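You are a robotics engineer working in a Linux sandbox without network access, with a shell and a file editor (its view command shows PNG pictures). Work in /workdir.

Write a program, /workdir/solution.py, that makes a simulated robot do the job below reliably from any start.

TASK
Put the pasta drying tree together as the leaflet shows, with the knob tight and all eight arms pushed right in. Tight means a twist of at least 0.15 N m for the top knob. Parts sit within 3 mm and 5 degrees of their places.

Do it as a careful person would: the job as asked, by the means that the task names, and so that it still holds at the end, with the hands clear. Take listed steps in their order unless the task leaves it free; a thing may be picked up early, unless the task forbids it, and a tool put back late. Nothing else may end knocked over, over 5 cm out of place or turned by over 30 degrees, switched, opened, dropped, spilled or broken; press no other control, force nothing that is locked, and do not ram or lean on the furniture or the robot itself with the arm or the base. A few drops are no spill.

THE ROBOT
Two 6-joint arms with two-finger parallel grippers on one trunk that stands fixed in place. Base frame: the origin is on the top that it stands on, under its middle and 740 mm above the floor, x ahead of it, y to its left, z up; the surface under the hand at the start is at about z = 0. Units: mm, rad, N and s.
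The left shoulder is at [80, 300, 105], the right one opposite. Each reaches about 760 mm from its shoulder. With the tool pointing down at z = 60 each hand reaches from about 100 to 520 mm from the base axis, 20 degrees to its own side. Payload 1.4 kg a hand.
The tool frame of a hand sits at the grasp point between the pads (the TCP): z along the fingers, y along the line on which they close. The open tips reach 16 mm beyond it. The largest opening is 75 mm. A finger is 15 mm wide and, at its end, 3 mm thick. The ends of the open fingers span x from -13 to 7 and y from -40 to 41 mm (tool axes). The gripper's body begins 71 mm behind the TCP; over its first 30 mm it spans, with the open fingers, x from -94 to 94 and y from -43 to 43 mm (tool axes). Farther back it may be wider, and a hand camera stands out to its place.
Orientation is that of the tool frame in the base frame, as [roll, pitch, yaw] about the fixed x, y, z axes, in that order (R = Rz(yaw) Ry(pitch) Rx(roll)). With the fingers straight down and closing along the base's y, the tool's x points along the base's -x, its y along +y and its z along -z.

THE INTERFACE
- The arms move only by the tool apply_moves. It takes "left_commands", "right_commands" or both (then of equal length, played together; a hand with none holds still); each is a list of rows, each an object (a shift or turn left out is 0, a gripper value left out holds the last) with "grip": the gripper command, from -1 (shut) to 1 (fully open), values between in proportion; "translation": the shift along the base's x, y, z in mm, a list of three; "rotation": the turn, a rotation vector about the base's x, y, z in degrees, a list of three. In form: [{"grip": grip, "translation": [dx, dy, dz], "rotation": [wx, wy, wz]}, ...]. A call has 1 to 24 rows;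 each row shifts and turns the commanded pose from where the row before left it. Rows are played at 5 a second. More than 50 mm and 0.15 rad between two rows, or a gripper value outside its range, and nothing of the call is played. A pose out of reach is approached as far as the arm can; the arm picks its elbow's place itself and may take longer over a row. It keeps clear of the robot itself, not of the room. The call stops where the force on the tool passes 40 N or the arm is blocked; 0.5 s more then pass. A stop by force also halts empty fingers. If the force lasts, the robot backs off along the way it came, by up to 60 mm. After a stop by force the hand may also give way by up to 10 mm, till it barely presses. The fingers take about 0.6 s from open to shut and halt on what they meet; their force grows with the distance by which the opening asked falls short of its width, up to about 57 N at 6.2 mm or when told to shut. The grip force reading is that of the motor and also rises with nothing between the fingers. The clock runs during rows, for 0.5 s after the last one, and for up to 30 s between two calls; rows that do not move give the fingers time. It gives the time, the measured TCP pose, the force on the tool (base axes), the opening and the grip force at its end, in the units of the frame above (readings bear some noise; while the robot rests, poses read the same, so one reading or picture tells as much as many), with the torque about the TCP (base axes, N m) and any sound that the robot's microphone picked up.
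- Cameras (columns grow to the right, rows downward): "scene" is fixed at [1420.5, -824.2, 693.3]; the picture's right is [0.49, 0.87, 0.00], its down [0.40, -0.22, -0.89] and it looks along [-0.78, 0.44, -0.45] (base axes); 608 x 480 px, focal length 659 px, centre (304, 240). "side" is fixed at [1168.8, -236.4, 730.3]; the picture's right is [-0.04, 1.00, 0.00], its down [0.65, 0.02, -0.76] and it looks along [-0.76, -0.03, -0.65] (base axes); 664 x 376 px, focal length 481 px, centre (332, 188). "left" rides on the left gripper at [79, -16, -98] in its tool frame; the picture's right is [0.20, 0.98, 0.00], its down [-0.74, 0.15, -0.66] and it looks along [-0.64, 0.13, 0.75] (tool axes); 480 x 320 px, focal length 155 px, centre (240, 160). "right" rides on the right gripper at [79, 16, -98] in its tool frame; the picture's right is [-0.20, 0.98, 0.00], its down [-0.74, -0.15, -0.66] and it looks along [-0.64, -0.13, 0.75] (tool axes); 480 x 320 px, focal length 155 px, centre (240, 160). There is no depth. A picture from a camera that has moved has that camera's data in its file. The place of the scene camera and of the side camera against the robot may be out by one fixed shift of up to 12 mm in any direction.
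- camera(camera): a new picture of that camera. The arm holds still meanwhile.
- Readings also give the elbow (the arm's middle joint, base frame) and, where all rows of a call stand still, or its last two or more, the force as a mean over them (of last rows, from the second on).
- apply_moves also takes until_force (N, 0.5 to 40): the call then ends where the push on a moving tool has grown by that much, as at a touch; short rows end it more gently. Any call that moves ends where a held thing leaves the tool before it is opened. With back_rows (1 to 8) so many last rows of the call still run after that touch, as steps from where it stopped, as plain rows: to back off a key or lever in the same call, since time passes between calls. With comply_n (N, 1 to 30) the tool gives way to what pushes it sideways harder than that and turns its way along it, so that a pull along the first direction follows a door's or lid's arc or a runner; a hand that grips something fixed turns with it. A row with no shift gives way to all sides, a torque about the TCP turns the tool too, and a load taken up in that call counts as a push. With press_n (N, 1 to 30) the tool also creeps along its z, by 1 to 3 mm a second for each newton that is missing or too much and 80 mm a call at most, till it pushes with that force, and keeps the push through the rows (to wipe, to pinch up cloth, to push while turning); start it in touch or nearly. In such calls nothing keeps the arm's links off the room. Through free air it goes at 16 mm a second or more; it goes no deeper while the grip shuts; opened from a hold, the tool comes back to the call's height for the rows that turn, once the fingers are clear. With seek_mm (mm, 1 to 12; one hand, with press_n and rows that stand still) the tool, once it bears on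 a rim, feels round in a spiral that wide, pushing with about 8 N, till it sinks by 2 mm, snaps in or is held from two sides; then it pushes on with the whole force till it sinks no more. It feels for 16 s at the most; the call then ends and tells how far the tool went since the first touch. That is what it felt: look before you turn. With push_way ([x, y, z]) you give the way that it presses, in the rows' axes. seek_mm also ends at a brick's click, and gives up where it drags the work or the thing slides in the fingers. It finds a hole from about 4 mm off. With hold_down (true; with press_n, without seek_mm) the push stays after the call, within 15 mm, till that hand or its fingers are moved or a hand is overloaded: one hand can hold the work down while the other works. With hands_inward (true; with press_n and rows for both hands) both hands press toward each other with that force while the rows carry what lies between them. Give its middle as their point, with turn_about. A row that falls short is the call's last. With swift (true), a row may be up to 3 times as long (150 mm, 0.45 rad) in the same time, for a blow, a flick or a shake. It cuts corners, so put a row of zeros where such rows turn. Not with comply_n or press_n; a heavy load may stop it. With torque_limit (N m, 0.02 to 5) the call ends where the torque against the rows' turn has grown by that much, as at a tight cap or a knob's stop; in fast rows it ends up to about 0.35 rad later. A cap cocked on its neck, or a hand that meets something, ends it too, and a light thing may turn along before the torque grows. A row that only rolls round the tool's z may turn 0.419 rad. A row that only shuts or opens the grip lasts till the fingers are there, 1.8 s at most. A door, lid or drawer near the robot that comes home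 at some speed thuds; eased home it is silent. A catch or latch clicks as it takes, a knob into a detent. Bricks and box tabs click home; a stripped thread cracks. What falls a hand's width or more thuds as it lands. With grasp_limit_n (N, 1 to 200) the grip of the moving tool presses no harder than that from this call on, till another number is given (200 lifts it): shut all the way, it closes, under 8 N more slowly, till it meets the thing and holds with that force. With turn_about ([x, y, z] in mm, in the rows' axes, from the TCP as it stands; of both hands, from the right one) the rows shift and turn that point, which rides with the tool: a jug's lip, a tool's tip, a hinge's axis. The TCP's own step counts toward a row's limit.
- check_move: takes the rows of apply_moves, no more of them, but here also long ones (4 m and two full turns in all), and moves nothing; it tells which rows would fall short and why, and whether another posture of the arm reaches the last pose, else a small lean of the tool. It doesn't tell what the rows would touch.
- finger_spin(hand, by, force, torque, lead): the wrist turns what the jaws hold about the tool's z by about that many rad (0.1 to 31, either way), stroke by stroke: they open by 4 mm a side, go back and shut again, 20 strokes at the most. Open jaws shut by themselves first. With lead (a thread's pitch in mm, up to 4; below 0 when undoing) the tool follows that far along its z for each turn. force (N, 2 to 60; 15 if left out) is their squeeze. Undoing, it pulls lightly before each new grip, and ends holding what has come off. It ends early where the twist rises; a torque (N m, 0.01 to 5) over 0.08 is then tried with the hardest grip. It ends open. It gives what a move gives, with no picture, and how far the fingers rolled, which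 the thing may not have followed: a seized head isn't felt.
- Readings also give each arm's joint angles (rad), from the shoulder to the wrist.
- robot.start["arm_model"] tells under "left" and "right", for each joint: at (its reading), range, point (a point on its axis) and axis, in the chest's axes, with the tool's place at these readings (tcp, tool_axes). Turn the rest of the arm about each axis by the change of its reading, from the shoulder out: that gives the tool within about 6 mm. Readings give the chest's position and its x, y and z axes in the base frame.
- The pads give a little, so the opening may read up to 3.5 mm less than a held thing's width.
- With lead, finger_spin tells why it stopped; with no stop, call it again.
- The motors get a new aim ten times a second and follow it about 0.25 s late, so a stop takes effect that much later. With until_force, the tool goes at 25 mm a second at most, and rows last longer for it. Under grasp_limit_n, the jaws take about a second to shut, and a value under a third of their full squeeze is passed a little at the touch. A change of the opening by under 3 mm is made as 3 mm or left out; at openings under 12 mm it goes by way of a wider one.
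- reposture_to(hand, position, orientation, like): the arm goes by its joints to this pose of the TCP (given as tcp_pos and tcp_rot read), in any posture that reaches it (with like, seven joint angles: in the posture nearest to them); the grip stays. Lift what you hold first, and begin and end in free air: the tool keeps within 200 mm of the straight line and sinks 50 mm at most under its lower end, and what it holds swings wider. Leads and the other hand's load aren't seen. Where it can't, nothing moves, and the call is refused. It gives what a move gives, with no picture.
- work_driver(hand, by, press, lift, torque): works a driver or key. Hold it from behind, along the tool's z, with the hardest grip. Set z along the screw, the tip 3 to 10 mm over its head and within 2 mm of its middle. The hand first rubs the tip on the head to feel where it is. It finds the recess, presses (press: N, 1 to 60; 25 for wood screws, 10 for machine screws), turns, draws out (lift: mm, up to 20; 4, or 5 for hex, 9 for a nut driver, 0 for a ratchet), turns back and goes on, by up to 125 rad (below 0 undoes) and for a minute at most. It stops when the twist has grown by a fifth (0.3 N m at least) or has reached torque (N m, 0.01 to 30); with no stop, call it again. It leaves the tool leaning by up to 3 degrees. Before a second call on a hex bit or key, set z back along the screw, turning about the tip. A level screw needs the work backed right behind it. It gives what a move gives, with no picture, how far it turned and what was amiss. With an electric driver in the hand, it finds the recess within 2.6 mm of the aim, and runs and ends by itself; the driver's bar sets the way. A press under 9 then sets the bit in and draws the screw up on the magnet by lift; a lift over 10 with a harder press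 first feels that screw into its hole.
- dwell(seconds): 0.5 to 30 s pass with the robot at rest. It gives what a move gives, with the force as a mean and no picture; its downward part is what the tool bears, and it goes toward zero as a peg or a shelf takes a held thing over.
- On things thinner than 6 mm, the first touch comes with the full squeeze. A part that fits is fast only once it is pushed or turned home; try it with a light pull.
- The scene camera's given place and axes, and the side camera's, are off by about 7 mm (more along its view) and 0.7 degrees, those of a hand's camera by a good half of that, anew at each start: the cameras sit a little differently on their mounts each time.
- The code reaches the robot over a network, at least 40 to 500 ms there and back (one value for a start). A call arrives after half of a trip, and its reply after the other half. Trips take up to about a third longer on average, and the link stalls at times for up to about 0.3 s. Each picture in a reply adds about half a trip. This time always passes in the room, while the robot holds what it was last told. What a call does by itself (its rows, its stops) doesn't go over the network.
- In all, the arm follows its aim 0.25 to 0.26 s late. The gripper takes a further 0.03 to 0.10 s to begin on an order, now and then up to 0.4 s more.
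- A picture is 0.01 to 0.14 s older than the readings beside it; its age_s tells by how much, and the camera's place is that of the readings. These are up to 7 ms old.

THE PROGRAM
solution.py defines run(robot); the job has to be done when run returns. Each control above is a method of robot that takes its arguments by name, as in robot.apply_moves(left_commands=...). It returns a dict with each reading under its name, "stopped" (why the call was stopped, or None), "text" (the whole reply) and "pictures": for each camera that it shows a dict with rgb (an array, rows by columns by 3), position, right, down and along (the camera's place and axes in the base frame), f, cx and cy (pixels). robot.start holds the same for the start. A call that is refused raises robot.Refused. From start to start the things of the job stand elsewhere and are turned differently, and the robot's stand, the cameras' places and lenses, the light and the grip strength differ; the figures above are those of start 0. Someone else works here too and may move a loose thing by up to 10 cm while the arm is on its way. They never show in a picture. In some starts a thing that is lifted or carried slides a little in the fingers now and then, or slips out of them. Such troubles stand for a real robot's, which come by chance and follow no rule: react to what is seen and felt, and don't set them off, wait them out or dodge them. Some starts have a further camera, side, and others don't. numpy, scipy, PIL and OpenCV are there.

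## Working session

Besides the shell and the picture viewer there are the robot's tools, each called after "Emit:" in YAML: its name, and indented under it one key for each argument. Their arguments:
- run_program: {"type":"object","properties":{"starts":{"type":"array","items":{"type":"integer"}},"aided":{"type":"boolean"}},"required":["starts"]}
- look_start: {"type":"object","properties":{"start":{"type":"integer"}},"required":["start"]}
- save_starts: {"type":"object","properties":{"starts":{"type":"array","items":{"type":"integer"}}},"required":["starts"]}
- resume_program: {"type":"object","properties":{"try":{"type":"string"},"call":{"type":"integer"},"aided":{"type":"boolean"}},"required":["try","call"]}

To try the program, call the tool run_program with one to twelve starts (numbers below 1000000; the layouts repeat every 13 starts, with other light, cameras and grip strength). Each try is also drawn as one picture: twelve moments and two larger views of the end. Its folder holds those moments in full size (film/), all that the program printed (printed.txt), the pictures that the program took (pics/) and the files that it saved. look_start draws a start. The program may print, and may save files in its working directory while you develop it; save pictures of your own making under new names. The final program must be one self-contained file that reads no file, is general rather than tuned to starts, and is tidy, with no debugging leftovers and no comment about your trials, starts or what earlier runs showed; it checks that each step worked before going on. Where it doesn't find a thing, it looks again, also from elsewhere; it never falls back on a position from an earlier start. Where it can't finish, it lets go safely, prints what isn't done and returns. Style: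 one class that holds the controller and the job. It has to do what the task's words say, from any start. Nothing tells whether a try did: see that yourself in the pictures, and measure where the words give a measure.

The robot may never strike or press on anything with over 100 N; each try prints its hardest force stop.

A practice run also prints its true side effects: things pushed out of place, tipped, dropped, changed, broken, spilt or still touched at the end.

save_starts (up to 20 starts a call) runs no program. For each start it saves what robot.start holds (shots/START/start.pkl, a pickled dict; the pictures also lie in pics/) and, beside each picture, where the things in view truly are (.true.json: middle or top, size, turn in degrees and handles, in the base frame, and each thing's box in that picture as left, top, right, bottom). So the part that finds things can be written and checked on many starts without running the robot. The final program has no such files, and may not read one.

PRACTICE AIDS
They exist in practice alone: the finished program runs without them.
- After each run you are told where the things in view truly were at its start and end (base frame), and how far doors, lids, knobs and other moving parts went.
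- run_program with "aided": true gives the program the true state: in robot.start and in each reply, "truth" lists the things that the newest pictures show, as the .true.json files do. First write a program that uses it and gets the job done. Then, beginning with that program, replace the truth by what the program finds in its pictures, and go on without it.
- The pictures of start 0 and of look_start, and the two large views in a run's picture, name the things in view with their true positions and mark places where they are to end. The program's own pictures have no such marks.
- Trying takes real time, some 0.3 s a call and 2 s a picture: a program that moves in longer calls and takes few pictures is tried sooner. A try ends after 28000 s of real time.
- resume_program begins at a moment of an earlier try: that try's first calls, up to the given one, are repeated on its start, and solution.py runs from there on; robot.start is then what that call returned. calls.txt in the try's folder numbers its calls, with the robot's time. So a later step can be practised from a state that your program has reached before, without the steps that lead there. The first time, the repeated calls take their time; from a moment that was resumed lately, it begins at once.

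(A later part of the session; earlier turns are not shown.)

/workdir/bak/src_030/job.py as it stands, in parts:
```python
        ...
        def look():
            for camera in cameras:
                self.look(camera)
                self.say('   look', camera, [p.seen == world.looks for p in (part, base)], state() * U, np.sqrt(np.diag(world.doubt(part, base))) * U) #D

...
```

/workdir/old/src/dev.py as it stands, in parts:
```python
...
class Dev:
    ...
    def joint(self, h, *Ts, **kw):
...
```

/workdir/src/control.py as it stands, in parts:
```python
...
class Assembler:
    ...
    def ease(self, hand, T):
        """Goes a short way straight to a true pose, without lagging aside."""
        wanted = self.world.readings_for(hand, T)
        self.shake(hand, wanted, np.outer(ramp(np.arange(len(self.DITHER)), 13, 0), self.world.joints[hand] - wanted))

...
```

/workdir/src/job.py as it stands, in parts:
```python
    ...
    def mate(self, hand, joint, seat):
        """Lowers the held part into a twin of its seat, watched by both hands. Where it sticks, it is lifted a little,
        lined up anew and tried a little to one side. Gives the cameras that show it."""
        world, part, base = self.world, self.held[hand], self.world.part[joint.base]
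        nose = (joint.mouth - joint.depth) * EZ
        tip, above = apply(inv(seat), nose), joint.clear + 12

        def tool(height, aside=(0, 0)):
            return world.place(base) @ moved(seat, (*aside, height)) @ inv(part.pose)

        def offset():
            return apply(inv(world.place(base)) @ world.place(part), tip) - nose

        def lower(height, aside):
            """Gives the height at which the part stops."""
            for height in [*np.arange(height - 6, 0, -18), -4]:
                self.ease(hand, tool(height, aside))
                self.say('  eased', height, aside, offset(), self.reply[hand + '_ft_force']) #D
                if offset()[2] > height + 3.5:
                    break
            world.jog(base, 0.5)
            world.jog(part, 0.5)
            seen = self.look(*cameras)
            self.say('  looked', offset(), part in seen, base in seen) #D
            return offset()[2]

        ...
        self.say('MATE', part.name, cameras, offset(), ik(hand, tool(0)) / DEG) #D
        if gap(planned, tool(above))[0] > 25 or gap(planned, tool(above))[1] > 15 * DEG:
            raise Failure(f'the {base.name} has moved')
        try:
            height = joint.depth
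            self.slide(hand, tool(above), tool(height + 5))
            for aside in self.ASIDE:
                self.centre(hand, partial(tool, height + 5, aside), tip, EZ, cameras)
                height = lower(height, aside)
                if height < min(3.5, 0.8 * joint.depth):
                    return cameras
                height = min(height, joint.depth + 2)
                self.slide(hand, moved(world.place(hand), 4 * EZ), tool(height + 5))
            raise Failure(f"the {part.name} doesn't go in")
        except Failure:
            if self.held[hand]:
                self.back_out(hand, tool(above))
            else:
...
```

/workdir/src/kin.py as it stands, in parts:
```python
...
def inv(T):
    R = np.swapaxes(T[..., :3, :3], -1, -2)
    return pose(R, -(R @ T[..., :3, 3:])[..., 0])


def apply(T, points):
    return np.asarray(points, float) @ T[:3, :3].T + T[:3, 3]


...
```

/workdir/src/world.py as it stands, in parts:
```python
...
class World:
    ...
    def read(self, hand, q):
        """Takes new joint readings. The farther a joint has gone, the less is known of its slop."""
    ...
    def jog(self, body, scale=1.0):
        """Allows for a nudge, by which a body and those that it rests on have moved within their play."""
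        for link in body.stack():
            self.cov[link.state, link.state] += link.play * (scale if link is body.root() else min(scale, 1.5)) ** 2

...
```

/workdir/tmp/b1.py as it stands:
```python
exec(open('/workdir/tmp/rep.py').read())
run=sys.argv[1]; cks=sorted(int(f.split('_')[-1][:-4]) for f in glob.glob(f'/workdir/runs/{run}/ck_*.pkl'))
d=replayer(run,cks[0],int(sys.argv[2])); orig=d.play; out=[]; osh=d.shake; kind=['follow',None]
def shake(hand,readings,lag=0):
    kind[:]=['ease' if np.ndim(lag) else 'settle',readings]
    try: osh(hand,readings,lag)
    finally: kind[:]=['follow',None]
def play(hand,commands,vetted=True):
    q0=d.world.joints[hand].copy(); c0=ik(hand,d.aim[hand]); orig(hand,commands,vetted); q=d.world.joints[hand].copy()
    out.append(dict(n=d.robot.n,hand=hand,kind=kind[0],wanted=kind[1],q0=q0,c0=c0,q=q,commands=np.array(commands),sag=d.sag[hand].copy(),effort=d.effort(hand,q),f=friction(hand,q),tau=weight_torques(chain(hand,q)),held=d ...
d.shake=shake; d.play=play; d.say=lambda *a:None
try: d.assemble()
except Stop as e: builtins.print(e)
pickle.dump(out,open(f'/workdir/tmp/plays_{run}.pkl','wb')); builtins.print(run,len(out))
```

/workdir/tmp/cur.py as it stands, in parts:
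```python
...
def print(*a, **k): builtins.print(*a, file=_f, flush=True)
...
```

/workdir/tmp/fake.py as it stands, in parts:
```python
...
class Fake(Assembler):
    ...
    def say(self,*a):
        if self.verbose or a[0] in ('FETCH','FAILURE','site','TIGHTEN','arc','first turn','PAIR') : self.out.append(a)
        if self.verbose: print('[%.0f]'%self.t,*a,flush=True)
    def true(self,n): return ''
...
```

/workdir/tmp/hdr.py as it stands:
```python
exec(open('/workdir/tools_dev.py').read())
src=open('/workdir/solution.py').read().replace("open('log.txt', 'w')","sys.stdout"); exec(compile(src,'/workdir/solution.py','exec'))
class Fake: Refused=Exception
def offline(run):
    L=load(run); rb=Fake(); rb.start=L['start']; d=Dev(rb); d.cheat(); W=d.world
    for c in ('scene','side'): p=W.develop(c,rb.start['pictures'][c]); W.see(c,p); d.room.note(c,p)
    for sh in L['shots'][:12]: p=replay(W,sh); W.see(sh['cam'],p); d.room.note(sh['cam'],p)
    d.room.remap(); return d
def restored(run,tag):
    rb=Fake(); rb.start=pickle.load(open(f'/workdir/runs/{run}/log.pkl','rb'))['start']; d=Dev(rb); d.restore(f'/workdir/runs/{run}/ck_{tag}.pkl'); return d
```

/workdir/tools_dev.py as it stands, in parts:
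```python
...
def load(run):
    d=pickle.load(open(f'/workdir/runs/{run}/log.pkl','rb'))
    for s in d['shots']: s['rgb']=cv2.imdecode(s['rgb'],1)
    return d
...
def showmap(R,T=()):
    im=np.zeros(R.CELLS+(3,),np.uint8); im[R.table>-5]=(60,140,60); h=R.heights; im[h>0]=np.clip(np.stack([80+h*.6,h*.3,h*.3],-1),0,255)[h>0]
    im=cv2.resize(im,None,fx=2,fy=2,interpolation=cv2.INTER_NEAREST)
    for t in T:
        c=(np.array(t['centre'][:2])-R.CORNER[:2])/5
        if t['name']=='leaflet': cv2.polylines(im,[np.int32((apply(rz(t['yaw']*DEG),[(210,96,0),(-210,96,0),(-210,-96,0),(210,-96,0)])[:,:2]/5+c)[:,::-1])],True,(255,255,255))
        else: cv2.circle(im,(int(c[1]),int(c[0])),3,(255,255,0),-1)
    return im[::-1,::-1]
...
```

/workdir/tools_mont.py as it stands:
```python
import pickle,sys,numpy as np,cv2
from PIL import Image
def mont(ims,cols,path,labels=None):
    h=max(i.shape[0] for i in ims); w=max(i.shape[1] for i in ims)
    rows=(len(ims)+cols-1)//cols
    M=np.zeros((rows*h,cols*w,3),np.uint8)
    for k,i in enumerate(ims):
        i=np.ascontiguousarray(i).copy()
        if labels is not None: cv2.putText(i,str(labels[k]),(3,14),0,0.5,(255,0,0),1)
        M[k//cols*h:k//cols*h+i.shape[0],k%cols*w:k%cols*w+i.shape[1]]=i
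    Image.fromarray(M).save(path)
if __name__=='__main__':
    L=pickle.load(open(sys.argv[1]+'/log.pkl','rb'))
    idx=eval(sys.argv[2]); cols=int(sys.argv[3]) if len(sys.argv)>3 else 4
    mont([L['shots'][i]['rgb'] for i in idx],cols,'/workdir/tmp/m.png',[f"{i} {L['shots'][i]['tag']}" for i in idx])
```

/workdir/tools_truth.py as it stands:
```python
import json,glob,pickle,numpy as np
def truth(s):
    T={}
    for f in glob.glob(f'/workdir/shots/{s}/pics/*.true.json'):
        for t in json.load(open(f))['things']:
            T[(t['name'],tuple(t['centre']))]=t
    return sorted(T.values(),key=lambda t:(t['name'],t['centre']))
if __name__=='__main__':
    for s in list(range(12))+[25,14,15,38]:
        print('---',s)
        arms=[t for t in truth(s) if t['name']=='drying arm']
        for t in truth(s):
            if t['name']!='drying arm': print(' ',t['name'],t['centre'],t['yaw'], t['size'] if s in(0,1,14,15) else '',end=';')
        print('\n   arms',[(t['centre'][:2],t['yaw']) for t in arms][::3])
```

```bash
cd /workdir && python3 - <<'E'
p='src/job.py'; s=open(p).read()
a=s.index("        def lower(height, aside):"); b=s.index("            world.jog(base, 0.5)\n            world.jog(part, 0.5)")
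s=s[:a]+'''        def lower(aim, aside):
            """Goes down, in short steps while the part lags. Gives the height at which it stops."""
            height, step = aim, 11
            for count in range(16):
                aim -= step
                self.ease(hand, tool(aim, aside))
                sunk, height = height - offset()[2], offset()[2]
                self.say('  eased', round(aim), aside, offset(), self.reply[hand + '_ft_force']) #D
                if height < 0.7 * home or (count and sunk < 2):
                    break
                step = min(18 if sunk > step - 3.5 else 6, height + 4)
'''+s[b:]
s=s.replace("tip, above = apply(inv(seat), nose), joint.clear + 12","tip, above, home = apply(inv(seat), nose), joint.clear + 12, min(3.5, 0.8 * joint.depth)")
s=s.replace('''                height = lower(height, aside)
                if height < min(3.5, 0.8 * joint.depth):''','''                height = lower(height + 5, aside)
                if height < home:''')
s=s.replace('''            seen = self.look(*cameras)
            self.say('  looked', offset(), part in seen, base in seen) #D
''','''            self.look(*cameras)
            self.say('  looked', offset()) #D
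''')
open(p,'w').write(s)
E
grep -n "def lower" -B3 -A22 src/job.py; cat tmp/k4.py; cat tmp/k1.py; grep -E "STEP|FAILURE|FETCH" runs/038_start25/log.txt | tail -32 | cut -c1-170
```

```text
256-        def offset():
257-            return apply(inv(world.place(base)) @ world.place(part), tip) - nose
258-
259:        def lower(aim, aside):
260-            """Goes down, in short steps while the part lags. Gives the height at which it stops."""
261-            height, step = aim, 11
262-            for count in range(16):
263-                aim -= step
264-                self.ease(hand, tool(aim, aside))
265-                sunk, height = height - offset()[2], offset()[2]
266-                self.say('  eased', round(aim), aside, offset(), self.reply[hand + '_ft_force']) #D
267-                if height < 0.7 * home or (count and sunk < 2):
268-                    break
269-                step = min(18 if sunk > step - 3.5 else 6, height + 4)
270-            world.jog(base, 0.5)
271-            world.jog(part, 0.5)
272-            self.look(*cameras)
273-            self.say('  looked', offset()) #D
274-            return offset()[2]
275-
276-        planned = tool(above)
277-        self.travel(hand, planned, tool(0))
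278-        self.examine(hand)
279-        mouth = apply(world.place(base), np.outer(joint.mouth + np.array([-12, 0, 12]), EZ))
280-        own = unit(world.place(world.cameras[hand])[:3, 3] - mouth[1])
281-        cameras = self.watch(hand, mouth, [tool(joint.depth), tool(0), tool(above)], 130,
import sys
s=int(sys.argv[1]); sys.argv=['x']
exec(open('/workdir/tmp/fake.py').read().split("if __name__")[0])
d=surveyed(s); d.out=[]; W=d.world; R=d.room; part=W.part['knob']; print(W.place(part)[:3,3])
rng=np.random.default_rng(0); n=250000
az,tilt,side,depth,h=rng.uniform(0,6.29,n),rng.uniform(-.9,.9,n),rng.choice([0,.29,-.29,.15,-.15,.4,-.4],n),rng.choice([0,-4,-8,-12],n),22
tools=W.place(part)@shift(z=h)@rz(az)@rx(side)@ry(np.pi+tilt)@shift(z=depth)
op=56
for hand in HANDS:
    q=ik(hand,tools); ok=leeway(q)>4*DEG
    own=R.own_room(hand,q[ok],hand_balls(hand,op)); idx=np.flatnonzero(ok)[own>-4]
    T=tools[idx]; Q=ik(hand,np.array([T,T@shift(z=-58),moved(T,40*EZ)]))
    rooms=np.array([R.rooms(hand,x,hand_balls(hand,op),R.scene([part])) for x in Q]); lee=leeway(Q).min(0)/DEG
    for nm,worst in (('all',rooms.min((0,2))),('nomap',rooms[...,[0,2]].min((0,2)))):
     for sd in (0,.15,.29,.4):
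        g=(np.abs(side[idx])==sd)&(lee>4)
        if g.any():
            i=np.flatnonzero(g)[worst[g].argmax()]; k=idx[i]
            print(nm,hand,sd,rooms[:,i,:3].round().tolist(),(q[k]/DEG).round(),'tilt %.0f depth %d'%(tilt[k]/DEG,depth[k]))
H=R.heights; i,j=((np.array([-17,236])-R.CORNER[:2])/10).astype(int)
for a in range(i+16,i-24,-2): print(int(R.CORNER[0]+10*a),' '.join('%3d'%H[a,b] for b in range(j+20,j-26,-2)))
import sys
name=sys.argv[2]; s=int(sys.argv[1]); sys.argv=['x']
exec(open('/workdir/tmp/fake.py').read().split("if __name__")[0])
d=surveyed(s); d.out=[]; W=d.world; R=d.room; part=W.part[name]
import os
if os.environ.get('CLEAR'): R.set_heights(R.heights*(norm(R.cells-[-60,60])>float(os.environ['CLEAR'])))
print('place',W.place(part)[:3,3], W.place(part)[:3,2], 'wall',R.wall)
poses,widths,costs,_=part.shape.grasps
tools=(W.place(part)@part.shape.symmetries[:,None]@poses)
wid=np.tile(widths,len(tools)); tools=tools.reshape(-1,4,4)
for hand in HANDS:
    way=d.way_out(part)
    q=ik(hand,np.array([tools,tools@shift(z=-58),moved(tools,way)]))
    lee=leeway(W.rough_readings(hand,fk(hand,q))).min(0)/DEG
    ok=lee>3
    print(hand,len(tools),'reachable',ok.sum())
    if not ok.any():
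        print('best leeway',np.nanmax(lee)); continue
    rooms=np.min([R.rooms(hand,st[ok],hand_balls(hand,d.gape(34)),R.scene([part])) for st in q],0)
    o=np.argsort(-rooms.min(1))[:8]
    for i in o: print(rooms[i].round(1), (q[0][ok][i]/DEG).round(), lee[ok][i].round(), wid[ok][i], tools[ok][i][:3,2].round(2))
[807 #285 t=1951] FETCH knob direct inf left detour inf (inf, 'left', array([265.57,  33.94,  13.49]))
[817 #289 t=2001] FAILURE there is no way to grasp the knob
[817 #289 t=2001] STEP fit the knob 4
[826 #293 t=2020] FETCH knob direct inf left detour inf (inf, 'left', array([ 520.61, -359.98,   35.  ]))
[839 #297 t=2082] FETCH knob direct inf left detour inf (inf, 'left', array([256.76,  40.18,  13.49]))
[848 #301 t=2128] FETCH knob direct inf left detour inf (inf, 'left', array([ 248.5 , -144.54,   13.49]))
[860 #305 t=2177] FETCH knob direct inf left detour inf (inf, 'left', array([ 188.82, -140.38,   35.  ]))
[869 #309 t=2226] FAILURE there is no way to grasp the knob
[869 #309 t=2226] STEP fit the knob 5
[876 #313 t=2236] FETCH knob direct inf left detour inf (inf, 'left', array([ 232.12, -146.08,   35.  ]))
[889 #317 t=2298] FETCH knob direct inf left detour inf (inf, 'left', array([ 501.49, -433.71,    0.  ]))
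[903 #321 t=2354] FETCH knob direct inf left detour inf (inf, 'left', array([ 252.34, -310.19,    0.  ]))
[914 #325 t=2404] FETCH knob direct inf left detour inf (inf, 'left', array([ 548.26, -476.58,   13.49]))
[925 #329 t=2452] FAILURE there is no way to grasp the knob
[925 #329 t=2452] STEP fit the knob 6
[935 #333 t=2474] FETCH knob direct inf left detour inf (inf, 'left', array([ 576.74, -296.33,   35.  ]))
[946 #337 t=2526] FETCH knob direct inf left detour inf (inf, 'left', array([ 558.23, -251.85,    0.  ]))
[954 #341 t=2573] FETCH knob direct inf left detour inf (inf, 'left', array([167.32, -75.12,   0.  ]))
[964 #345 t=2617] FETCH knob direct inf left detour inf (inf, 'left', array([ 252.36, -225.23,   13.49]))
[976 #349 t=2669] FAILURE there is no way to grasp the knob
[976 #349 t=2669] STEP fit the knob 7
[983 #353 t=2681] FETCH knob direct inf left detour inf (inf, 'left', array([ 250.82, -220.13,   13.49]))
[995 #357 t=2737] FETCH knob direct inf left detour inf (inf, 'left', array([ 264.46, -346.08,   35.  ]))
[1003 #361 t=2781] FETCH knob direct inf left detour inf (inf, 'left', array([ 548.37, -520.92,   13.49]))
[1012 #365 t=2829] FETCH knob direct inf left detour inf (inf, 'left', array([ 610.89, -251.3 ,    0.  ]))
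[1021 #369 t=2874] FAILURE there is no way to grasp the knob
[1021 #369 t=2874] STEP fit the knob 8
[1030 #373 t=2888] FETCH knob direct inf left detour inf (inf, 'left', array([ 546.34, -521.56,   35.  ]))
[1038 #377 t=2937] FETCH knob direct inf left detour inf (inf, 'left', array([245.13,   8.83,   0.  ]))
[1049 #381 t=2984] FETCH knob direct inf left detour inf (inf, 'left', array([ 218.56, -137.72,   13.49]))
[1057 #385 t=3030] FETCH knob direct inf left detour inf (inf, 'left', array([ 548.79, -344.39,    0.  ]))
[1068 #389 t=3079] FAILURE there is no way to grasp the knob
```

```bash
cd /workdir && sed -n '/^def make_knob/,/^def /p;/class Shape/,/^def /p' src/shapes.py | head -120; grep -n "knob" src/shapes.py
```

```text
class Shape:
    """A thing's model in its own frame: edges to match, solids that hide, boxes and balls that collide."""

    STEP = 2.0

    def __init__(self, colour, weight=0.0, symmetries=np.eye(4)[None]):
        self.colour, self.weight, self.symmetries = colour, weight, symmetries
        self.solids, self.cones, self.edges, self.boxes, self.balls = [], [], [], [], []
        self.rests, self.grasps, self.creases = [], [], True

    def solid(self, lo, hi, cuts=()):
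        """A box, cut by further planes (normal, offset)."""
        planes = [(*n, d) for n, d in zip(np.vstack([np.eye(3), -np.eye(3)]), [*hi, *(-np.array(lo, float))])]
        self.solids.append(np.array(planes + [(*unit(n), d / norm(n)) for n, d in cuts]))

    def block(self, lo, hi):
        """A box that collides, filled with balls for when it is carried."""
        lo, hi = np.array(lo, float), np.array(hi, float)
        self.boxes.append([(lo + hi) / 2, (hi - lo) / 2])
        r = min(hi - lo) / 2
        counts = np.ceil((hi - lo - 2 * r) / (1.5 * r)).astype(int) + 1
        self.balls += [(*p, r) for p in zip(*grid(*[np.linspace(a + r, b - r, n) for a, b, n in zip(lo, hi, counts)]))]

    def edge(self, a, b, n1, n2):
        a, b = np.array(a, float), np.array(b, float)
        n = max(1, int(norm(b - a) / self.STEP + 0.37))
        self.edges += [[a + s * (b - a), (b - a) / n, unit(n1), unit(n2)] for s in (np.arange(n) + 0.5) / n]

    def square(self, T, half, hole=False):
        """The rim of a square face, or of a square hole, that looks along T's z axis."""
        for side in T @ rz(circle(4)):
            self.edge(*apply(side, [(half, -half, 0), (half, half, 0)]), T[:3, 2], side[:3, 0] * (-1 if hole else 1))

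    def bar(self, half, z0, z1, ends=(True, True)):
        """A square bar along z."""
        self.solid((-half, -half, z0), (half, half, z1))
        self.block((-half, -half, z0), (half, half, z1))
        for T in rz(circle(4)):
            self.edge(*apply(T, [(half, half, z0), (half, half, z1)]), T[:3, 0], T[:3, 1])
        for end, T in zip(ends, (shift(z=z0) @ rx(np.pi), shift(z=z1))):
            if end:
                self.square(T, half)

    def rim(self, T, radius, n1, n2):
        """A circle about T's z axis; the normals beside it are given as (outward, along z)."""
        n = int(2 * np.pi * radius / self.STEP) // 4 * 4 + 4
        for R in (T @ rz(circle(n)))[:, :3, :3]:
            self.edges.append([T[:3, 3] + radius * R[:, 0], R[:, 1] * 2 * np.pi * radius / n,
                               R @ unit([n1[0], 0, n1[1]]), R @ unit([n2[0], 0, n2[1]])])

    def turned(self, profile):
        """A turned body, given by (radius, z) from bottom to top."""
        steps = list(zip(profile, profile[1:]))
        normals = [(0, -1)] + [(b[1] - a[1], a[0] - b[0]) for a, b in steps] + [(0, 1)]
        for (r, z), n1, n2 in zip(profile, normals, normals[1:]):
            self.rim(shift(z=z), r, n1, n2)
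        for (r0, z0), (r1, z1) in steps:
            self.cones.append((r0, z0, r1, z1))
            slope, r = (r0 - r1) / (z1 - z0), max(r0, r1)
            self.solid((-r, -r, z0), (r, r, z1),
                       [((np.cos(a), np.sin(a), slope), 0.97 * r0 + slope * z0) for a in circle(10)])
        r = max(r for r, _ in profile)
        self.block((-r, -r, profile[0][1]), (r, r, profile[-1][1]))

    def pinch(self, width, places, frame=np.eye(4), depths=(5, 0, -4, -8), angles=range(0, 360, 5), skew=0):
        """Grasps that close along the frame's y axis, coming from angles round it. A place is (point, cost). If the
        fingers come askew, they turn the part square as they close."""
        for point, extra in places:
            for angle, depth in zip(*grid(angles, depths)):
                T, square = pose(p=point) @ rz(np.array([skew, 0])) @ frame @ ry(angle * DEG) @ shift(z=depth)
                self.grasps.append((T, width, extra + max(0, -depth) ** 2 / 40 + 30 * abs(skew), inv(T) @ square))

    def leaves_room(self, grasp):
        balls = hand_balls('right', grasp[1] + 16)
        return np.min(to_boxes(apply(grasp[0], balls[:, :3]), self.boxes) - balls[:, 3]) > 3

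    def finish(self):
        self.edges = np.reshape(self.edges, (-1, 4, 3))
        self.boxes, self.balls = np.reshape(self.boxes, (-1, 2, 3)), np.reshape(self.balls, (-1, 4))
        size = max(len(s) for s in self.solids)
        self.planes = np.array([np.vstack([s] + [s[:1]] * (size - len(s))) for s in self.solids])
        points = np.vstack([self.edges[:, 0], self.balls[:, :3]])
        self.middle = (points.min(0) + points.max(0)) / 2
        ends = [self.edges[:, 0] + k * self.edges[:, 1] for k in (0.5, -0.5)]
        ends = np.vstack(ends) if len(self.edges) else box_corners(self.boxes)
        self.corners = ends[ConvexHull(ends.round(1)).vertices]
        self.radius = norm(points - self.middle).max() + (10 if self.creases else 70)
        self.grasps = [np.array(column) for column in zip(*filter(self.leaves_room, self.grasps))]
        self.rests = [moved(T, -apply(T, self.middle) * [1, 1, 0] - apply(T, points)[:, 2].min() * EZ)
                      for T in self.rests]
        return self

    def contours(self, eye):
        """Edge points that face the eye: place, step along the edge, and the outward way (zero at a crease)."""
        P, D, N1, N2 = self.edges.transpose(1, 0, 2)
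        view = unit(eye - P)
        f1, f2 = np.sum(N1 * view, 1), np.sum(N2 * view, 1)
        front, back = np.maximum(f1, f2), np.minimum(f1, f2)
        sharp = (np.sum(N1 * N2, 1) < 0.6) & self.creases
        keep = (front > 0) & ((back < 0) | (sharp & (back > 0.12)))
        found = [(P[keep], D[keep], ((N1 + N2) * (back < 0)[:, None])[keep])]
        for r0, z0, r1, z1 in self.cones:
            c = (r0 + (r1 - r0) / (z1 - z0) * (eye[2] - z0)) / max(norm(eye[:2]), 1e-6)
            if abs(c) < 1:
                n = max(1, int((z1 - z0) / self.STEP + 0.37))
                share = ((np.arange(n) + 0.5) / n)[:, None]
                for a in np.arctan2(eye[1], eye[0]) + np.arccos(c) * np.array([1, -1]):
                    out = np.array([np.cos(a), np.sin(a), 0])
                    start, run = r0 * out + z0 * EZ, (r1 - r0) * out + (z1 - z0) * EZ
                    found.append((start + share * run, np.tile(run / n, (n, 1)), np.tile(out, (n, 1))))
        return [np.vstack(part) for part in zip(*found)]

    def hides(self, eye, points, grow=-0.3):
        """Which of the points lie behind or inside this shape, seen from the eye."""
        hidden = np.zeros(len(points), bool)
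        near = to_segment(self.middle[None], eye[None], points)[:, 0] < self.radius + max(grow, 0)
        if near.any():
            normals = self.planes[..., :3]
            rate = np.tensordot(points[near] - eye, normals, (1, 2))
            t = (self.planes[..., 3] + grow - normals @ eye) / np.where(np.abs(rate) < 1e-9, 1e-9, rate)
223:def knob_shape():
```

```bash
cd /workdir && sed -n 205,265p src/shapes.py; sed -n 221,283p src/kin.py; ./py -c "
import json
for s in (25,38,24,11,14,1):
    t=json.load(open(f'shots/{s}/pics/000_scene.true.json')); t=t if isinstance(t,list) else t.get('things',t)
    print(s,[(x['name'],x.get('centre')) for x in t if 'knob' in x['name']])
"; ls shots/25/pics; cat tmp/b1a.txt tmp/b1b.txt
```

```text
    brink = [((x, 0, z), 4 + 0.7 * (z - x - 38)) for x in (-20, -23) for z in (18, 21, 24)]
    for skew in (0, -0.1, 0.1, -0.18, 0.18):
        s.pinch(58, brink, depths=(-12,), angles=range(120, 141, 2), skew=skew)
    s.pinch(26, [((-14, 0, 13), 1.0)], rx(np.pi / 2))
    s.rests = SIDES[:2]
    return s.finish()


def collar_shape():
    s = Shape('pale', 0.15, np.vstack([rz(circle(24)), shift(z=30) @ rx(np.pi) @ rz(circle(24))]))
    s.turned([(17.9, 0), (17.9, 30)])
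    s.rim(shift(z=30), 10.2, (0, 1), (-1, 0))
    s.rim(shift(z=0), 10.2, (0, -1), (-1, 0))
    s.pinch(36, [((0, 0, 15), 0.0)])
    s.rests = SIDES[:2]
    return s.finish()


def knob_shape():
    s = Shape('dark', 0.2, rz(circle(24)))
    s.turned([(13.7, 0), (13.7, 11.5), (16.8, 17), (16.8, 27), (9, 35)])
    s.pinch(34, [((0, 0, 22), 0.0)])
    s.pinch(35, [((0, 0, 22), 7.0)], rx(0.29), depths=(-3, -7, -11))
    s.rests = [np.eye(4), rx(np.pi), rx(np.pi / 2 - 0.18)]
    return s.finish()


def dowel_shape():
    s = Shape('pale', 0.12, np.vstack([rz(circle(24)), rx(np.pi) @ rz(circle(24))]))
    s.turned([(5, -85), (6, -83), (6, 83), (5, 85)])
    s.pinch(12, [((0, 0, z), abs(z) / 25) for z in (-25, 0, 25)], depths=(0, -4, -8, -12))
    s.rests = SIDES[1:2]
    return s.finish()


def rack_shape():
    """The rest that four dowels lie on, side by side along x."""
    s = Shape('pale')
    for lo, hi in (((-64, -56, 0), (64, -44, 17)), ((-64, 44, 0), (64, 56, 17)), ((-12, -44, 0), (12, 44, 5))):
        s.solid(lo, hi)
        s.block(lo, hi)
    return s.finish()


@lru_cache(maxsize=8)
def fingers_shape(opening):
    """Both fingers in the tool's frame. Only their silhouettes are matched."""
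    s = Shape('robot')
    s.creases = False
    sections = ((-5.8, 8.1, 1.5, 14), (-27.3, 9.1, 6, -15.3), (-45.8, 10.4, 16.7, -44), (-62, 11, 24, -66))
    for side in (1, -1):
        ends = np.array([[(x0, 0, z), (x1, 0, z), (x1, y, z), (x0, y, z)] for x0, x1, y, z in sections])
        ends = (ends + [0, opening / 2, 0]) * [1, side, 1]
        for a, b in zip(ends[:2], ends[1:]):
            faces = side * np.cross(np.roll(b, -1, 0) - b, a - b)
            for i in range(4):
                s.edge(a[i], b[i], faces[i - 1], faces[i])
        for a, b in ((ends[0] + 2 * EZ, ends[1]), (ends[1], ends[3])):
            s.solids.append(ConvexHull(np.vstack([a, b])).equations * [1, 1, 1, -1])
    s.solid((-85, -55, -100), (12, 55, -52))
    return s.finish()
# The arm as balls (x, y, z, radius), for a finger and by the frame that carries them.
FINGER_BALLS = np.array([(x, r, z, r) for z, r, xs in (
    (14.5, 1.6, (-5, 0.5, 5.5)), (6, 2.2, (-13, -4, 5)), (-4, 3, (-21, -8, 4)), (-15, 4.2, (-31, -14, 3)),
    (-27, 6.5, (-38, -19, 1)), (-40, 9, (-49, -25, -2)), (-56, 12, (-60, -32, -5)),
    (-64, 11, (-82,))) for x in xs])
HAND_BALLS = np.array([(x, y, -82, 15) for x in (-80, -44, -14) for y in (-35, -12, 12, 35)]
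                      + [(-44, 0, z, 33) for z in (-105, -135, -165)]
                      + [(5, 4, -140, 12), (27, 8, -132, 12), (48, 12, -124, 12), (66, 15, -116, 12),
                         (85, 18, -106, 20)], float)
LINK_BALLS = {1: np.array([(0, 0, z, 50) for z in (20, 80, 140, 200, 264)], float),
              2: np.array([(-45, -30, 20, 54), (-45, 30, 20, 54), (-48, 0, 70, 55), (-52, 0, 115, 54),
                           (-56, 0, 160, 53), (-59, 0, 205, 52), (-60, 0, 245, 48)], float),
              3: np.array([(0, 0, 35, 40), (-35, 0, 74, 38), (-72, 0, 74, 38)], float)}

# The trunk with its pole, and an arm's base, as capsules (one end, other end, radius).
TRUNK = (((0, 0, 35), (0, 0, 37), 56), ((0, 0, 62), (0, 0, 82), 40), ((27, 0, 22), (-211, 0, 699), 26))
PLINTH = (((0, 0, 21), (5, 0, 100), 57), ((0, -72, 45), (0, 72, 45), 47))
SHOULDER = (((0, 0, 48), (31, 0, 100), 45), ((-10, 0, 25), (-63, 0, 247), 56))
STAND_BALLS = np.array([(0, 0, 25, 45), (0, 0, 68, 45)] + [(25 - 0.34 * z, 0, z, 28) for z in range(100, 700, 25)]
                       + [(60, y, z, 55) for y in (-300, 300) for z in (20, 70)], float)


def carry(T, balls):
    """Where balls are that these poses carry."""
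    return balls[:, :3] @ np.swapaxes(T[..., :3, :3], -1, -2) + T[..., None, :3, 3]


def hand_balls(hand, opening):
    finger = FINGER_BALLS + [0, opening / 2, 0, 0]
    return np.vstack([finger, finger * [1, -1, 1, 1], HAND_BALLS * [1, 1 if hand == 'right' else -1, 1, 1]])


def arm_balls(frames, carried):
    """The centres and radii of an arm's balls, beginning with those that the tool carries."""
    groups = [(frames[6], carried)] + [(frames[i], balls) for i, balls in LINK_BALLS.items()]
    return np.concatenate([carry(*group) for group in groups], -2), np.concatenate([b[:, 3] for _, b in groups])


def to_segment(points, a, b):
    """Distance from points (stack, n, 3) to segments (stack, 3)."""
    run, offset = (b - a)[..., None, :], points - a[..., None, :]
    along, length = (offset @ np.swapaxes(run, -1, -2))[..., 0], dot(run, run)
    share = np.clip(along / length, 0, 1)
    return np.sqrt(np.abs(dot(offset, offset) - share * (2 * along - share * length)))


def distances(a, b):
    """Distances between two sets of points."""
    return np.sqrt(np.abs(dot(a, a)[..., None] + dot(b, b) - 2 * a @ b.T))


def box_corners(boxes):
    return (boxes[:, None, 0] + boxes[:, None, 1] * np.transpose(grid(*[(-1, 1)] * 3))).reshape(-1, 3)


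def to_boxes(points, boxes):
    """Signed distance from points to the nearest of some boxes in their own axes."""
    nearest = np.inf
    for middle, half in boxes:
        x, y, z = (np.abs(points[..., i] - middle[i]) - half[i] for i in range(3))
        outside = np.sqrt(np.maximum(x, 0) ** 2 + np.maximum(y, 0) ** 2 + np.maximum(z, 0) ** 2)
        nearest = np.minimum(nearest, outside + np.minimum(np.maximum(np.maximum(x, y), z), 0))
    return nearest
25 [('top knob', [-17.0, 236.0, 18.0])]
38 [('top knob', [-17.0, 236.0, 18.0])]
24 [('top knob', [-96.0, 53.0, 18.0])]
11 []
14 [('top knob', [1.0, 196.0, 18.0])]
1 [('top knob', [1.0, 196.0, 18.0])]
000_left.json
000_left.png
000_left.true.json
000_right.json
000_right.png
000_right.true.json
000_scene.json
000_scene.png
000_scene.true.json
000_side.json
000_side.png
000_side.true.json
```

View /workdir/shots/25/pics/000_scene.png

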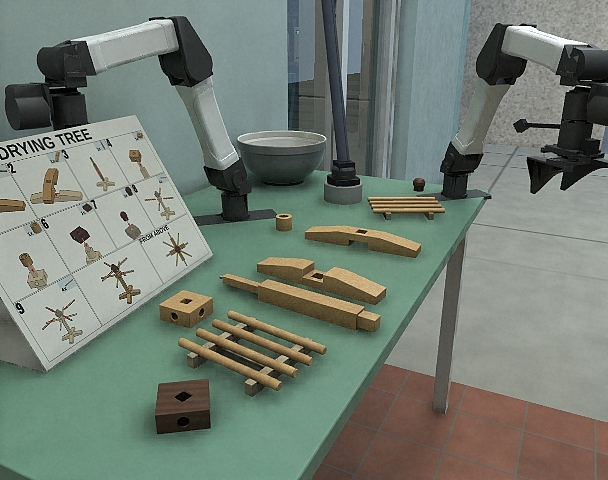

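```bash
cd /workdir && cat tmp/fake.py | head -60; timeout 550 ./py tmp/k4.py 25 2>&1 | tail -42
```

```text
"""Kinematic dry run: real survey pictures replayed, then perfect motion and sight."""
import sys,os,time,pickle,traceback
exec(open('/workdir/tools_dev.py').read())
exec(compile(''.join(open(f'/workdir/src/{f}.py').read() for f in ('control','job','knob','arms')),'asm','exec'))
def surveyed(s):
    L=load(f'031_start{s}' if s!=4 else '011_start4')
    class R: start=L['start']; Refused=KeyError
    d=Fake(R); W=d.world; c=f'/workdir/tmp/map{s}.npz'
    for cam in W.cameras:
        p=W.develop(cam,L['start']['pictures'][cam]); W.see(cam,p)
        if cam not in HANDS: d.room.note(cam,p)
    for sh in sorted(L['shots'][:-10],key=lambda sh:sh['cam'] in HANDS)+L['shots'][-10:]:
        p=replay(W,sh); W.see(sh['cam'],p)
        if sh['cam'] not in HANDS or any(sh is x for x in L['shots'][-10:]): d.room.note(sh['cam'],p)
    d.room.remap(); d.explored=True
    if s==6: W.lay(W.part['knob'],shift(-146,61),sigmas(1,1))
    for h in HANDS: d.aim[h]=fk(h,W.joints[h])
    return d
class Fake(Assembler):
    TRIES=2
    t=0; verbose=False; least=99
    def say(self,*a):
        if self.verbose or a[0] in ('FETCH','FAILURE','site','TIGHTEN','arc','first turn','PAIR') : self.out.append(a)
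        if self.verbose: print('[%.0f]'%self.t,*a,flush=True)
    def true(self,n): return ''
    def truth_in(self,*a): return ''
    def call(self,name,**k): return self.reply
    def play(self,hand,commands,vetted=True):
        self.t+=0.2*len(commands)+0.8*np.ceil(len(commands)/24)
        self.world.joints[hand]=commands[-1]; self.aim[hand]=fk(hand,commands[-1])
        k=self.world.part['knob']; self.reply=dict(self.reply); self.reply[hand+'_moment']=[0,0,0.9*(k.fitted and k.pose[2,3]<292)]; self.reply[OTHER[hand]+'_moment']=[0,0,0]
        if leeway(commands).min()<1.2*DEG: self.out.append(('LIMIT',hand,np.round(commands[leeway(commands).argmin()]/DEG)))
    def effort(self,hand,q): return 0*q
    def track(self,hand,r): return r
    def settle(self,hand,T,*a,**k): self.t+=5.5; self.world.joints[hand]=self.world.readings_for(hand,T); self.aim[hand]=fk(hand,self.world.joints[hand])
    ease=settle
    def take(self,hand,part,grasp,width,*a): self.w=width; super().take(hand,part,grasp,width,*a)
    def screw(self,*a): self.w=34; super().screw(*a)
    def grip(self,hand,o,force=200): self.t+=2; self.world.opening[hand]=o or self.w; return o or self.w
    def look(self,*cams):
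        self.t+=0.6*len(cams); W=self.world
        for h,d in self.held.items():
            if d and d.name=='dowel' and getattr(self,'sock',None):
                X=inv(self.mouth(self.sock))@W.place(d); deep=85-X[2,3]
                if deep>17 and norm(X[:2,3])<5: f=W.part['lower foot']; f.pose=moved(f.pose,-(deep-17)*self.mouth(self.sock)[:3,2])
        return set(W.parts)
    def chart(self,c): self.out.append(('chart',c)); return self.look(c)
    def scout(self,place):
        super().scout(place); R=self.room
        if place[0]<50: R.set_heights(R.heights*(norm(R.cells-place[:2])>140)*(norm(R.cells-[-60,60])>130))
    def choose(self,part,start,goal):
        r=Assembler.choose(part,start,goal); h=r[1]; t=part.shape.grasps[2]+start[h][0]+goal[h][0]; b=t.argmin(); self.split=(h,round(start[h][0][b],1),round(goal[h][0][b],1),{k:(round(start[k][0].min(),1),round(goal[k][0].min(),1)) for k in HANDS}); return r
    def fetch(self,part,goals,way=Assembler.UP):
        if self.verbose and not any(self.held.values()): self.choose(part,self.rates_here(part),self.rates(part,goals,way)); self.say('SPLIT',self.split,self.world.place(part)[:3,3].round())
        return super().fetch(part,goals,way)
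    def plant(self,hand,socket): self.sock=socket; super().plant(hand,socket); self.sock=None
    def watch(self,*a):
        c=super().watch(*a)
        if len(c)<2: self.out.append(('unwatched',self.held[c[0]].name))
        return c
[-21.86 238.41   0.  ]
all left 0 [[18.0, -7.0, -15.0], [27.0, -10.0, 11.0], [30.0, -7.0, -3.0]] [-132.  -24.  145.   62.    1.  -22.] tilt 3 depth -12
all left 0.15 [[13.0, -2.0, -6.0], [30.0, -3.0, 14.0], [33.0, -2.0, -2.0]] [-137.  -18.  142.   64.   -5.  -36.] tilt 4 depth -12
all left 0.29 [[2.0, -7.0, -3.0], [30.0, -8.0, 13.0], [32.0, -7.0, -7.0]] [-142.  -16.  143.   65.   12.   52.] tilt -2 depth -4
all left 0.4 [[-5.0, -10.0, -7.0], [20.0, -14.0, 26.0], [27.0, -10.0, -14.0]] [-143.  -10.  141.   70.   15.   80.] tilt -11 depth 0
nomap left 0 [[12.0, -33.0, -6.0], [-6.0, -49.0, 45.0], [14.0, -33.0, 3.0]] [-138.    7.  132.   69.    2.   -4.] tilt 29 depth -8
nomap left 0.15 [[12.0, -28.0, 5.0], [6.0, -39.0, 45.0], [20.0, -28.0, 4.0]] [-141.   -2.  136.   67.   -3.  -17.] tilt 18 depth -12
nomap left 0.29 [[9.0, -23.0, 12.0], [22.0, -26.0, 31.0], [29.0, -23.0, 10.0]] [-143.  -10.  139.   67.    9.   40.] tilt 7 depth -12
nomap left 0.4 [[7.0, -21.0, 19.0], [11.0, -47.0, 30.0], [34.0, -21.0, 11.0]] [-134.  -10.  139.   68.   16.   49.] tilt 0 depth -12
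all right 0 [[-29.0, -35.0, -25.0], [-26.0, -27.0, -32.0], [-29.0, -35.0, -9.0]] [100.  31. 100.  -1.   4.   3.] tilt -50 depth -12
all right 0.15 [[4.0, -14.0, -11.0], [45.0, 6.0, -12.0], [44.0, -14.0, -1.0]] [ 96.  58.  42.  67. -23. -78.] tilt -25 depth -4
all right 0.29 [[8.0, -3.0, 2.0], [41.0, 22.0, -4.0], [45.0, -1.0, 19.0]] [  94.   53.   50.   65.  -27. -101.] tilt -25 depth -12
all right 0.4 [[4.0, 2.0, 2.0], [25.0, 28.0, 2.0], [40.0, 3.0, 16.0]] [ 94.  42.  73.  43. -29. -90.] tilt -29 depth -12
nomap right 0 [[3.0, -55.0, -21.0], [-23.0, -30.0, -8.0], [3.0, -42.0, -4.0]] [102.  50.  55.  50.  16.  32.] tilt -29 depth -12
nomap right 0.15 [[12.0, -34.0, -6.0], [45.0, -11.0, 4.0], [45.0, -30.0, 6.0]] [ 98.  55.  45.  62. -12. -57.] tilt -20 depth -12
nomap right 0.29 [[9.0, -44.0, 12.0], [24.0, -16.0, 21.0], [38.0, -33.0, 22.0]] [ 100.   48.   58.   58.   -9. -100.] tilt -7 depth -12
nomap right 0.4 [[6.0, -43.0, 10.0], [9.0, -20.0, 21.0], [27.0, -37.0, 22.0]] [ 100.   41.   73.   44.   -9. -100.] tilt -5 depth -12
140   0   0   0   0   0   0   0   0   0   0   0   0   0   0   0   0   0   0   0   0   0   0   0
120   0   0   0   0   0   0   0   0   0   0   0   0   0   0   0   0   0   0   0   0   0   0   0
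100   0   0   0   0   0   0   0   0   0   0   0   0   0   0   0   0   0   0   0   0   0   0   0
80   0   0   0   0   0   0   0   0   0   0   0   0   0   0   0   0   0   0   0   0   0   0   0
60   0   0   0   0   0   0   0   0   0   0   0   0   0   0   0   0   0   0   0   0   0   0   0
40   0   0   0   0   0   0   0   0   0   0   0   0   0   0   0   0   0   0   0   0   0   0   0
20   0   0   0   0   0   0   0   0   0   0   0   0   0   0   0   0   0   0   0   0   0   0   0
0   0   0   0   0   0   0   0   0   0   0   0   0   0   0   0   0   0   0   0   0   0   0   0
-20   0   0   0   0   0   0   0   0   0   0   0   0   0   0   0   0   0   0   0   0   0   0   0
-40   0   0   0   0   0   0   0   0   0   0   0   0   0   0   0   0   0 290 290   0   0   0   0
-60   0   0   0   0   0   0   0   0   0   0   0   0   0   0   0   0   0 290 290 290   0   0   0
-80   0   0   0   0   0   0   0   0   0   0   0   0   0   0   0   0   0 290 290 290 290 290   0
-100   0   0   0   0   0   0   0   0   0   0   0   0   0   0   0   0   0 290 290 290 290 290   0
-120   0   0   0   0   0   0   0   0   0   0   0   0   0   0   0   0   0 290 290 240 290 290 220
-140   0   0   0   0   0   0   0   0   0   0   0   0   0   0   0   0   0 290 290 220   0   0 240
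-160   0   0   0   0   0   0   0   0   0   0   0   0   0   0   0   0   0 290 290   0   0 120 280
-180   0   0   0   0   0   0   0 290 290 290 290 290 290 290 290 290 290   0   0   0   0   0 290
-200   0   0   0   0   0   0 290 290 290 290 290 290 290 290 290 290 290 160   0   0   0   0 290
-220   0   0   0   0   0 290 290 290 290 290 290 290 290 290 290 290 290 160   0   0   0   0 290
-240   0   0   0   0 290 290 290 290 290 290 290 290 290 290 290 290 290 160   0 100 100   0 290
```

```bash
cd /workdir && cat tmp/v.py; ls runs/038_start25/ck_* | tr '\n' ' '; ls runs/038_start24/ck_* | tr '\n' ' '; grep -E "STEP|FAILURE|FETCH|TAKE|SEARCH" runs/038_start24/log.txt | grep -A30 "fit the knob 1" | cut -c1-190; cat tmp/b1a.txt tmp/b1b.txt
```

```text
import sys; sys.argv=sys.argv[:1]
__name__='x'; exec(open('/workdir/tmp/fake.py').read())
ims=[]
for s in (0,1,2,3,4,5,6,7,8,9,10,11,25):
    d=surveyed(s); W=d.world; R=d.room
    im=showmap(d.room,truth(s))[::-1,::-1].copy()
    f,E=R.leaflet_fit; c=(apply(E,[(0,-210,0),(0,210,0)])[:,:2]-R.CORNER[:2])/5
    cv2.polylines(im,[np.int32(c[:,::-1])],False,(0,255,255))
    ims.append(im[::-1,::-1].copy()); cv2.putText(ims[-1],'%d %.2f'%(s,f),(5,20),0,.7,(255,255,255))
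    print(s,{k:(v[0],v[1].round(2)) for k,v in W.table_tones.items()},[(n,e and round(e)) for n,e,a in errors(W,truth(s)) if e is None or e>9])
    if s==10: v=R.dev[0][1:,:,:,0]; extra=cv2.resize(np.uint8(np.clip(np.stack([v[0],v[2],v[1]],-1)*40,0,255)),None,fx=2,fy=2,interpolation=0)[::-1,::-1]
ims+= [extra,ims[0]*0]
cv2.imwrite('tmp/m.png',np.vstack([np.hstack(ims[i:i+5]) for i in (0,5,10)])[...,::-1])
runs/038_start25/ck_1021.pkl runs/038_start25/ck_217.pkl runs/038_start25/ck_264.pkl runs/038_start25/ck_309.pkl runs/038_start25/ck_32.pkl runs/038_start25/ck_430.pkl runs/038_start25/ck_48.pkl runs/038_start25/ck_581.pkl runs/038_start25/ck_614.pkl runs/038_start25/ck_669.pkl runs/038_start25/ck_711.pkl runs/038_start25/ck_768.pkl runs/038_start25/ck_817.pkl runs/038_start25/ck_869.pkl runs/038_start25/ck_92.pkl runs/038_start25/ck_925.pkl runs/038_start25/ck_976.pkl runs/038_start24/ck_1036.pkl runs/038_start24/ck_153.pkl runs/038_start24/ck_215.pkl runs/038_start24/ck_259.pkl runs/038_start24/ck_297.pkl runs/038_start24/ck_309.pkl runs/038_start24/ck_32.pkl runs/038_start24/ck_324.pkl runs/038_start24/ck_332.pkl runs/038_start24/ck_340.pkl runs/038_start24/ck_348.pkl runs/038_start24/ck_374.pkl runs/038_start24/ck_434.pkl runs/038_start24/ck_48.pkl runs/038_start24/ck_600.pkl runs/038_start24/ck_649.pkl runs/038_start24/ck_691.pkl runs/038_start24/ck_740.pkl runs/038_start24/ck_798.pkl runs/038_start24/ck_860.pkl runs/038_start24/ck_91.pkl runs/038_start24/ck_916.pkl runs/038_start24/ck_988.pkl [297 #98 t=670] STEP fit the knob 1
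[297 #98 t=670] FETCH knob direct 4.0 right detour inf None
[297 #98 t=670] TAKE right knob [   0.79   -2.96   24.57 -111.75   85.75   52.11] [126.04   8.33 129.88   3.82  35.37  36.58]
[309 #103 t=693] FAILURE the knob doesn't show
[309 #103 t=693] STEP fit the knob 2
[316 #107 t=708] FETCH knob direct 9.4 right detour inf None
[316 #107 t=708] TAKE right knob [   0.79   -2.96   24.57 -111.75   85.75   52.11] [125.99   8.24 130.     3.76  35.34  36.53]
[324 #112 t=722] FAILURE the knob doesn't show
[324 #112 t=722] STEP fit the knob 3
[330 #116 t=729] FETCH knob direct 9.3 left detour inf None
[330 #116 t=729] TAKE left knob [  0.     0.    22.    97.53  97.53 -45.48] [-124.98  -19.19  157.77   -8.38   -5.29   -4.47]
[332 #116 t=748] FAILURE there is no free way for the right arm
[332 #116 t=748] STEP fit the knob 4
[338 #120 t=758] FETCH knob direct 11.8 left detour inf None
[338 #120 t=758] TAKE left knob [  2.88   4.7   26.31 130.82  44.04 -51.63] [-111.79  -19.9   157.44   -2.86   28.86   46.79]
[340 #120 t=777] FAILURE there is no free way for the right arm
[340 #120 t=777] STEP fit the knob 5
[346 #124 t=786] FETCH knob direct 14.1 left detour 10.9 (3.4, 'left', array([ 474.  , -135.15,    0.  ]))
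[346 #124 t=786] TAKE left knob [ -0.67   2.48  25.06  88.27 115.04 -32.13] [-129.04  -13.07  145.86   10.18  -16.35  -20.48]
[348 #124 t=804] FAILURE there is no free way for the right arm
[348 #124 t=804] STEP fit the knob 6
[358 #128 t=833] FETCH knob direct 15.0 left detour 13.7 (6.3, 'left', array([ 500.86, -126.68,    0.  ]))
[358 #128 t=833] TAKE left knob [  0.73   2.73  24.83 115.37  88.52 -47.79] [-118.07  -17.49  152.31    1.17   10.54   10.71]
[374 #131 t=872] FAILURE there is no free way for the left arm
[374 #131 t=872] STEP fit the knob 7
[394 #137 t=920] FETCH knob direct 8.9 right detour inf None
[394 #137 t=920] TAKE right knob [  0.     0.    22.   -35.16 131.22  14.56] [ 37.32 -22.72 150.83  47.28 -44.81 -83.48]
[434 #149 t=998] STEP tighten the knob 1
[436 #149 t=1006] TAKE right post [   3.63   -0.     81.69 -151.82    0.     96.72] [ 22.21 -18.39 149.95  -5.26 -44.42 -27.23]
[600 #172 t=1467] STEP push in arm 1 1
[600 #172 t=1467] FETCH dowel direct 5.3 left detour inf None
(481, 'apply_moves', 'apply_moves')
<function run at 0x7fc432557ba0> 155
(481, 'check_move', 'check_move')
<function run at 0x7feb50ea3ba0> 169
```

```bash
cd /workdir && pkill -f tmp/b1.py; sleep 0.5; pkill -f tmp/b1.py; sleep 0.5; pkill -f tmp/b1.py; rm -f tmp/plays_*; sed -i 's/^run=sys.argv\[1\]/RN=run=sys.argv[1]/; s/plays_{run}/plays_{RN}/; s/builtins.print(run,len(out))/builtins.print(RN,len(out))/' tmp/b1.py; (for s in 22 17 14; do ./py tmp/b1.py 038_start$s 480; done > tmp/b1a.txt 2>&1 &) ; (for s in 25 26 20; do ./py tmp/b1.py 038_start$s 480; done > tmp/b1b.txt 2>&1 &)
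grep -n "def showmap" -A14 tools_dev.py; cat > tmp/v2.py <<'E'
exec(open('/workdir/tmp/hdr.py').read())
ims=[]
for rn,ck,s in (('038_start25',32,25),('038_start25',768,25),('038_start24',297,24)):
    d=restored(rn,ck); im=showmap(d.room,truth(s)); ims.append(cv2.resize(im,None,fx=1.5,fy=1.5,interpolation=0))
cv2.imwrite('tmp/m.png',np.hstack(ims)[...,::-1])
E
./py tmp/v2.py
```

```text
29:def showmap(R,T=()):
30-    im=np.zeros(R.CELLS+(3,),np.uint8); im[R.table>-5]=(60,140,60); h=R.heights; im[h>0]=np.clip(np.stack([80+h*.6,h*.3,h*.3],-1),0,255)[h>0]
31-    im=cv2.resize(im,None,fx=2,fy=2,interpolation=cv2.INTER_NEAREST)
32-    for t in T:
33-        c=(np.array(t['centre'][:2])-R.CORNER[:2])/5
34-        if t['name']=='leaflet': cv2.polylines(im,[np.int32((apply(rz(t['yaw']*DEG),[(210,96,0),(-210,96,0),(-210,-96,0),(210,-96,0)])[:,:2]/5+c)[:,::-1])],True,(255,255,255))
35-        else: cv2.circle(im,(int(c[1]),int(c[0])),3,(255,255,0),-1)
36-    return im[::-1,::-1]
37-def errors(W,T0):
38-    """position error of each part against the truth"""
39-    out=[]
40-    for t in T0:
41-        n=NAMES.get(t['name'])
42-        if not n: continue
43-        P=true_pose(t); c=[p for p in W.parts if p.name==n]
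```

View /workdir/tmp/m.png

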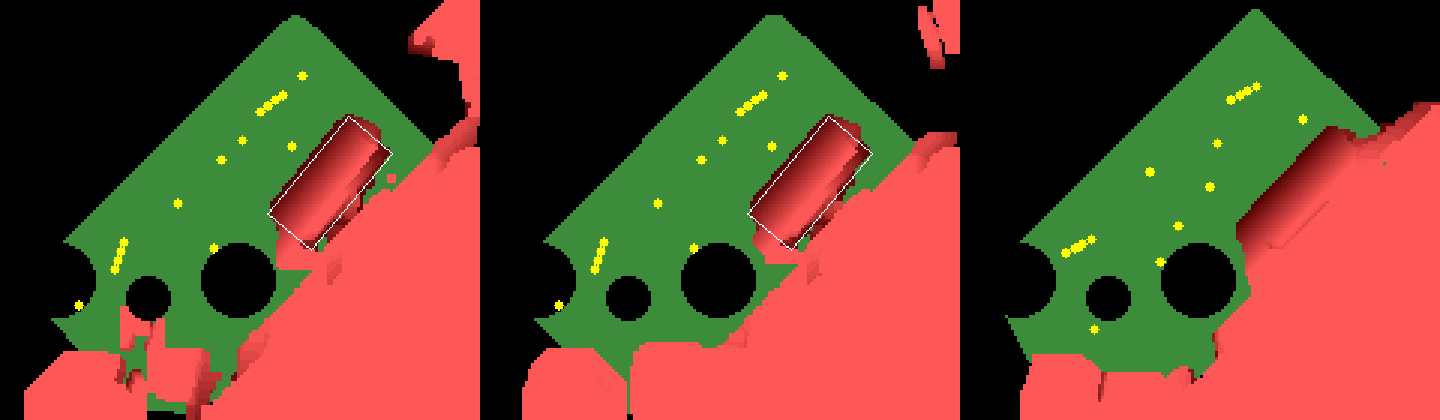

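```bash
cd /workdir && ./py -c "
import cv2,numpy as np
ims=[]
for s in (0,1,2,3,5,6,7,10,11,25,4,8):
    im=cv2.imread(f'shots/{s}/pics/000_scene.png'); im=cv2.resize(im,(456,360),interpolation=cv2.INTER_AREA); cv2.putText(im,str(s),(5,25),0,.9,(0,255,255),2); ims.append(im)
cv2.imwrite('tmp/m.png',np.vstack([np.hstack(ims[i:i+4]) for i in (0,4,8)]))"
```

```text
(no output)
```

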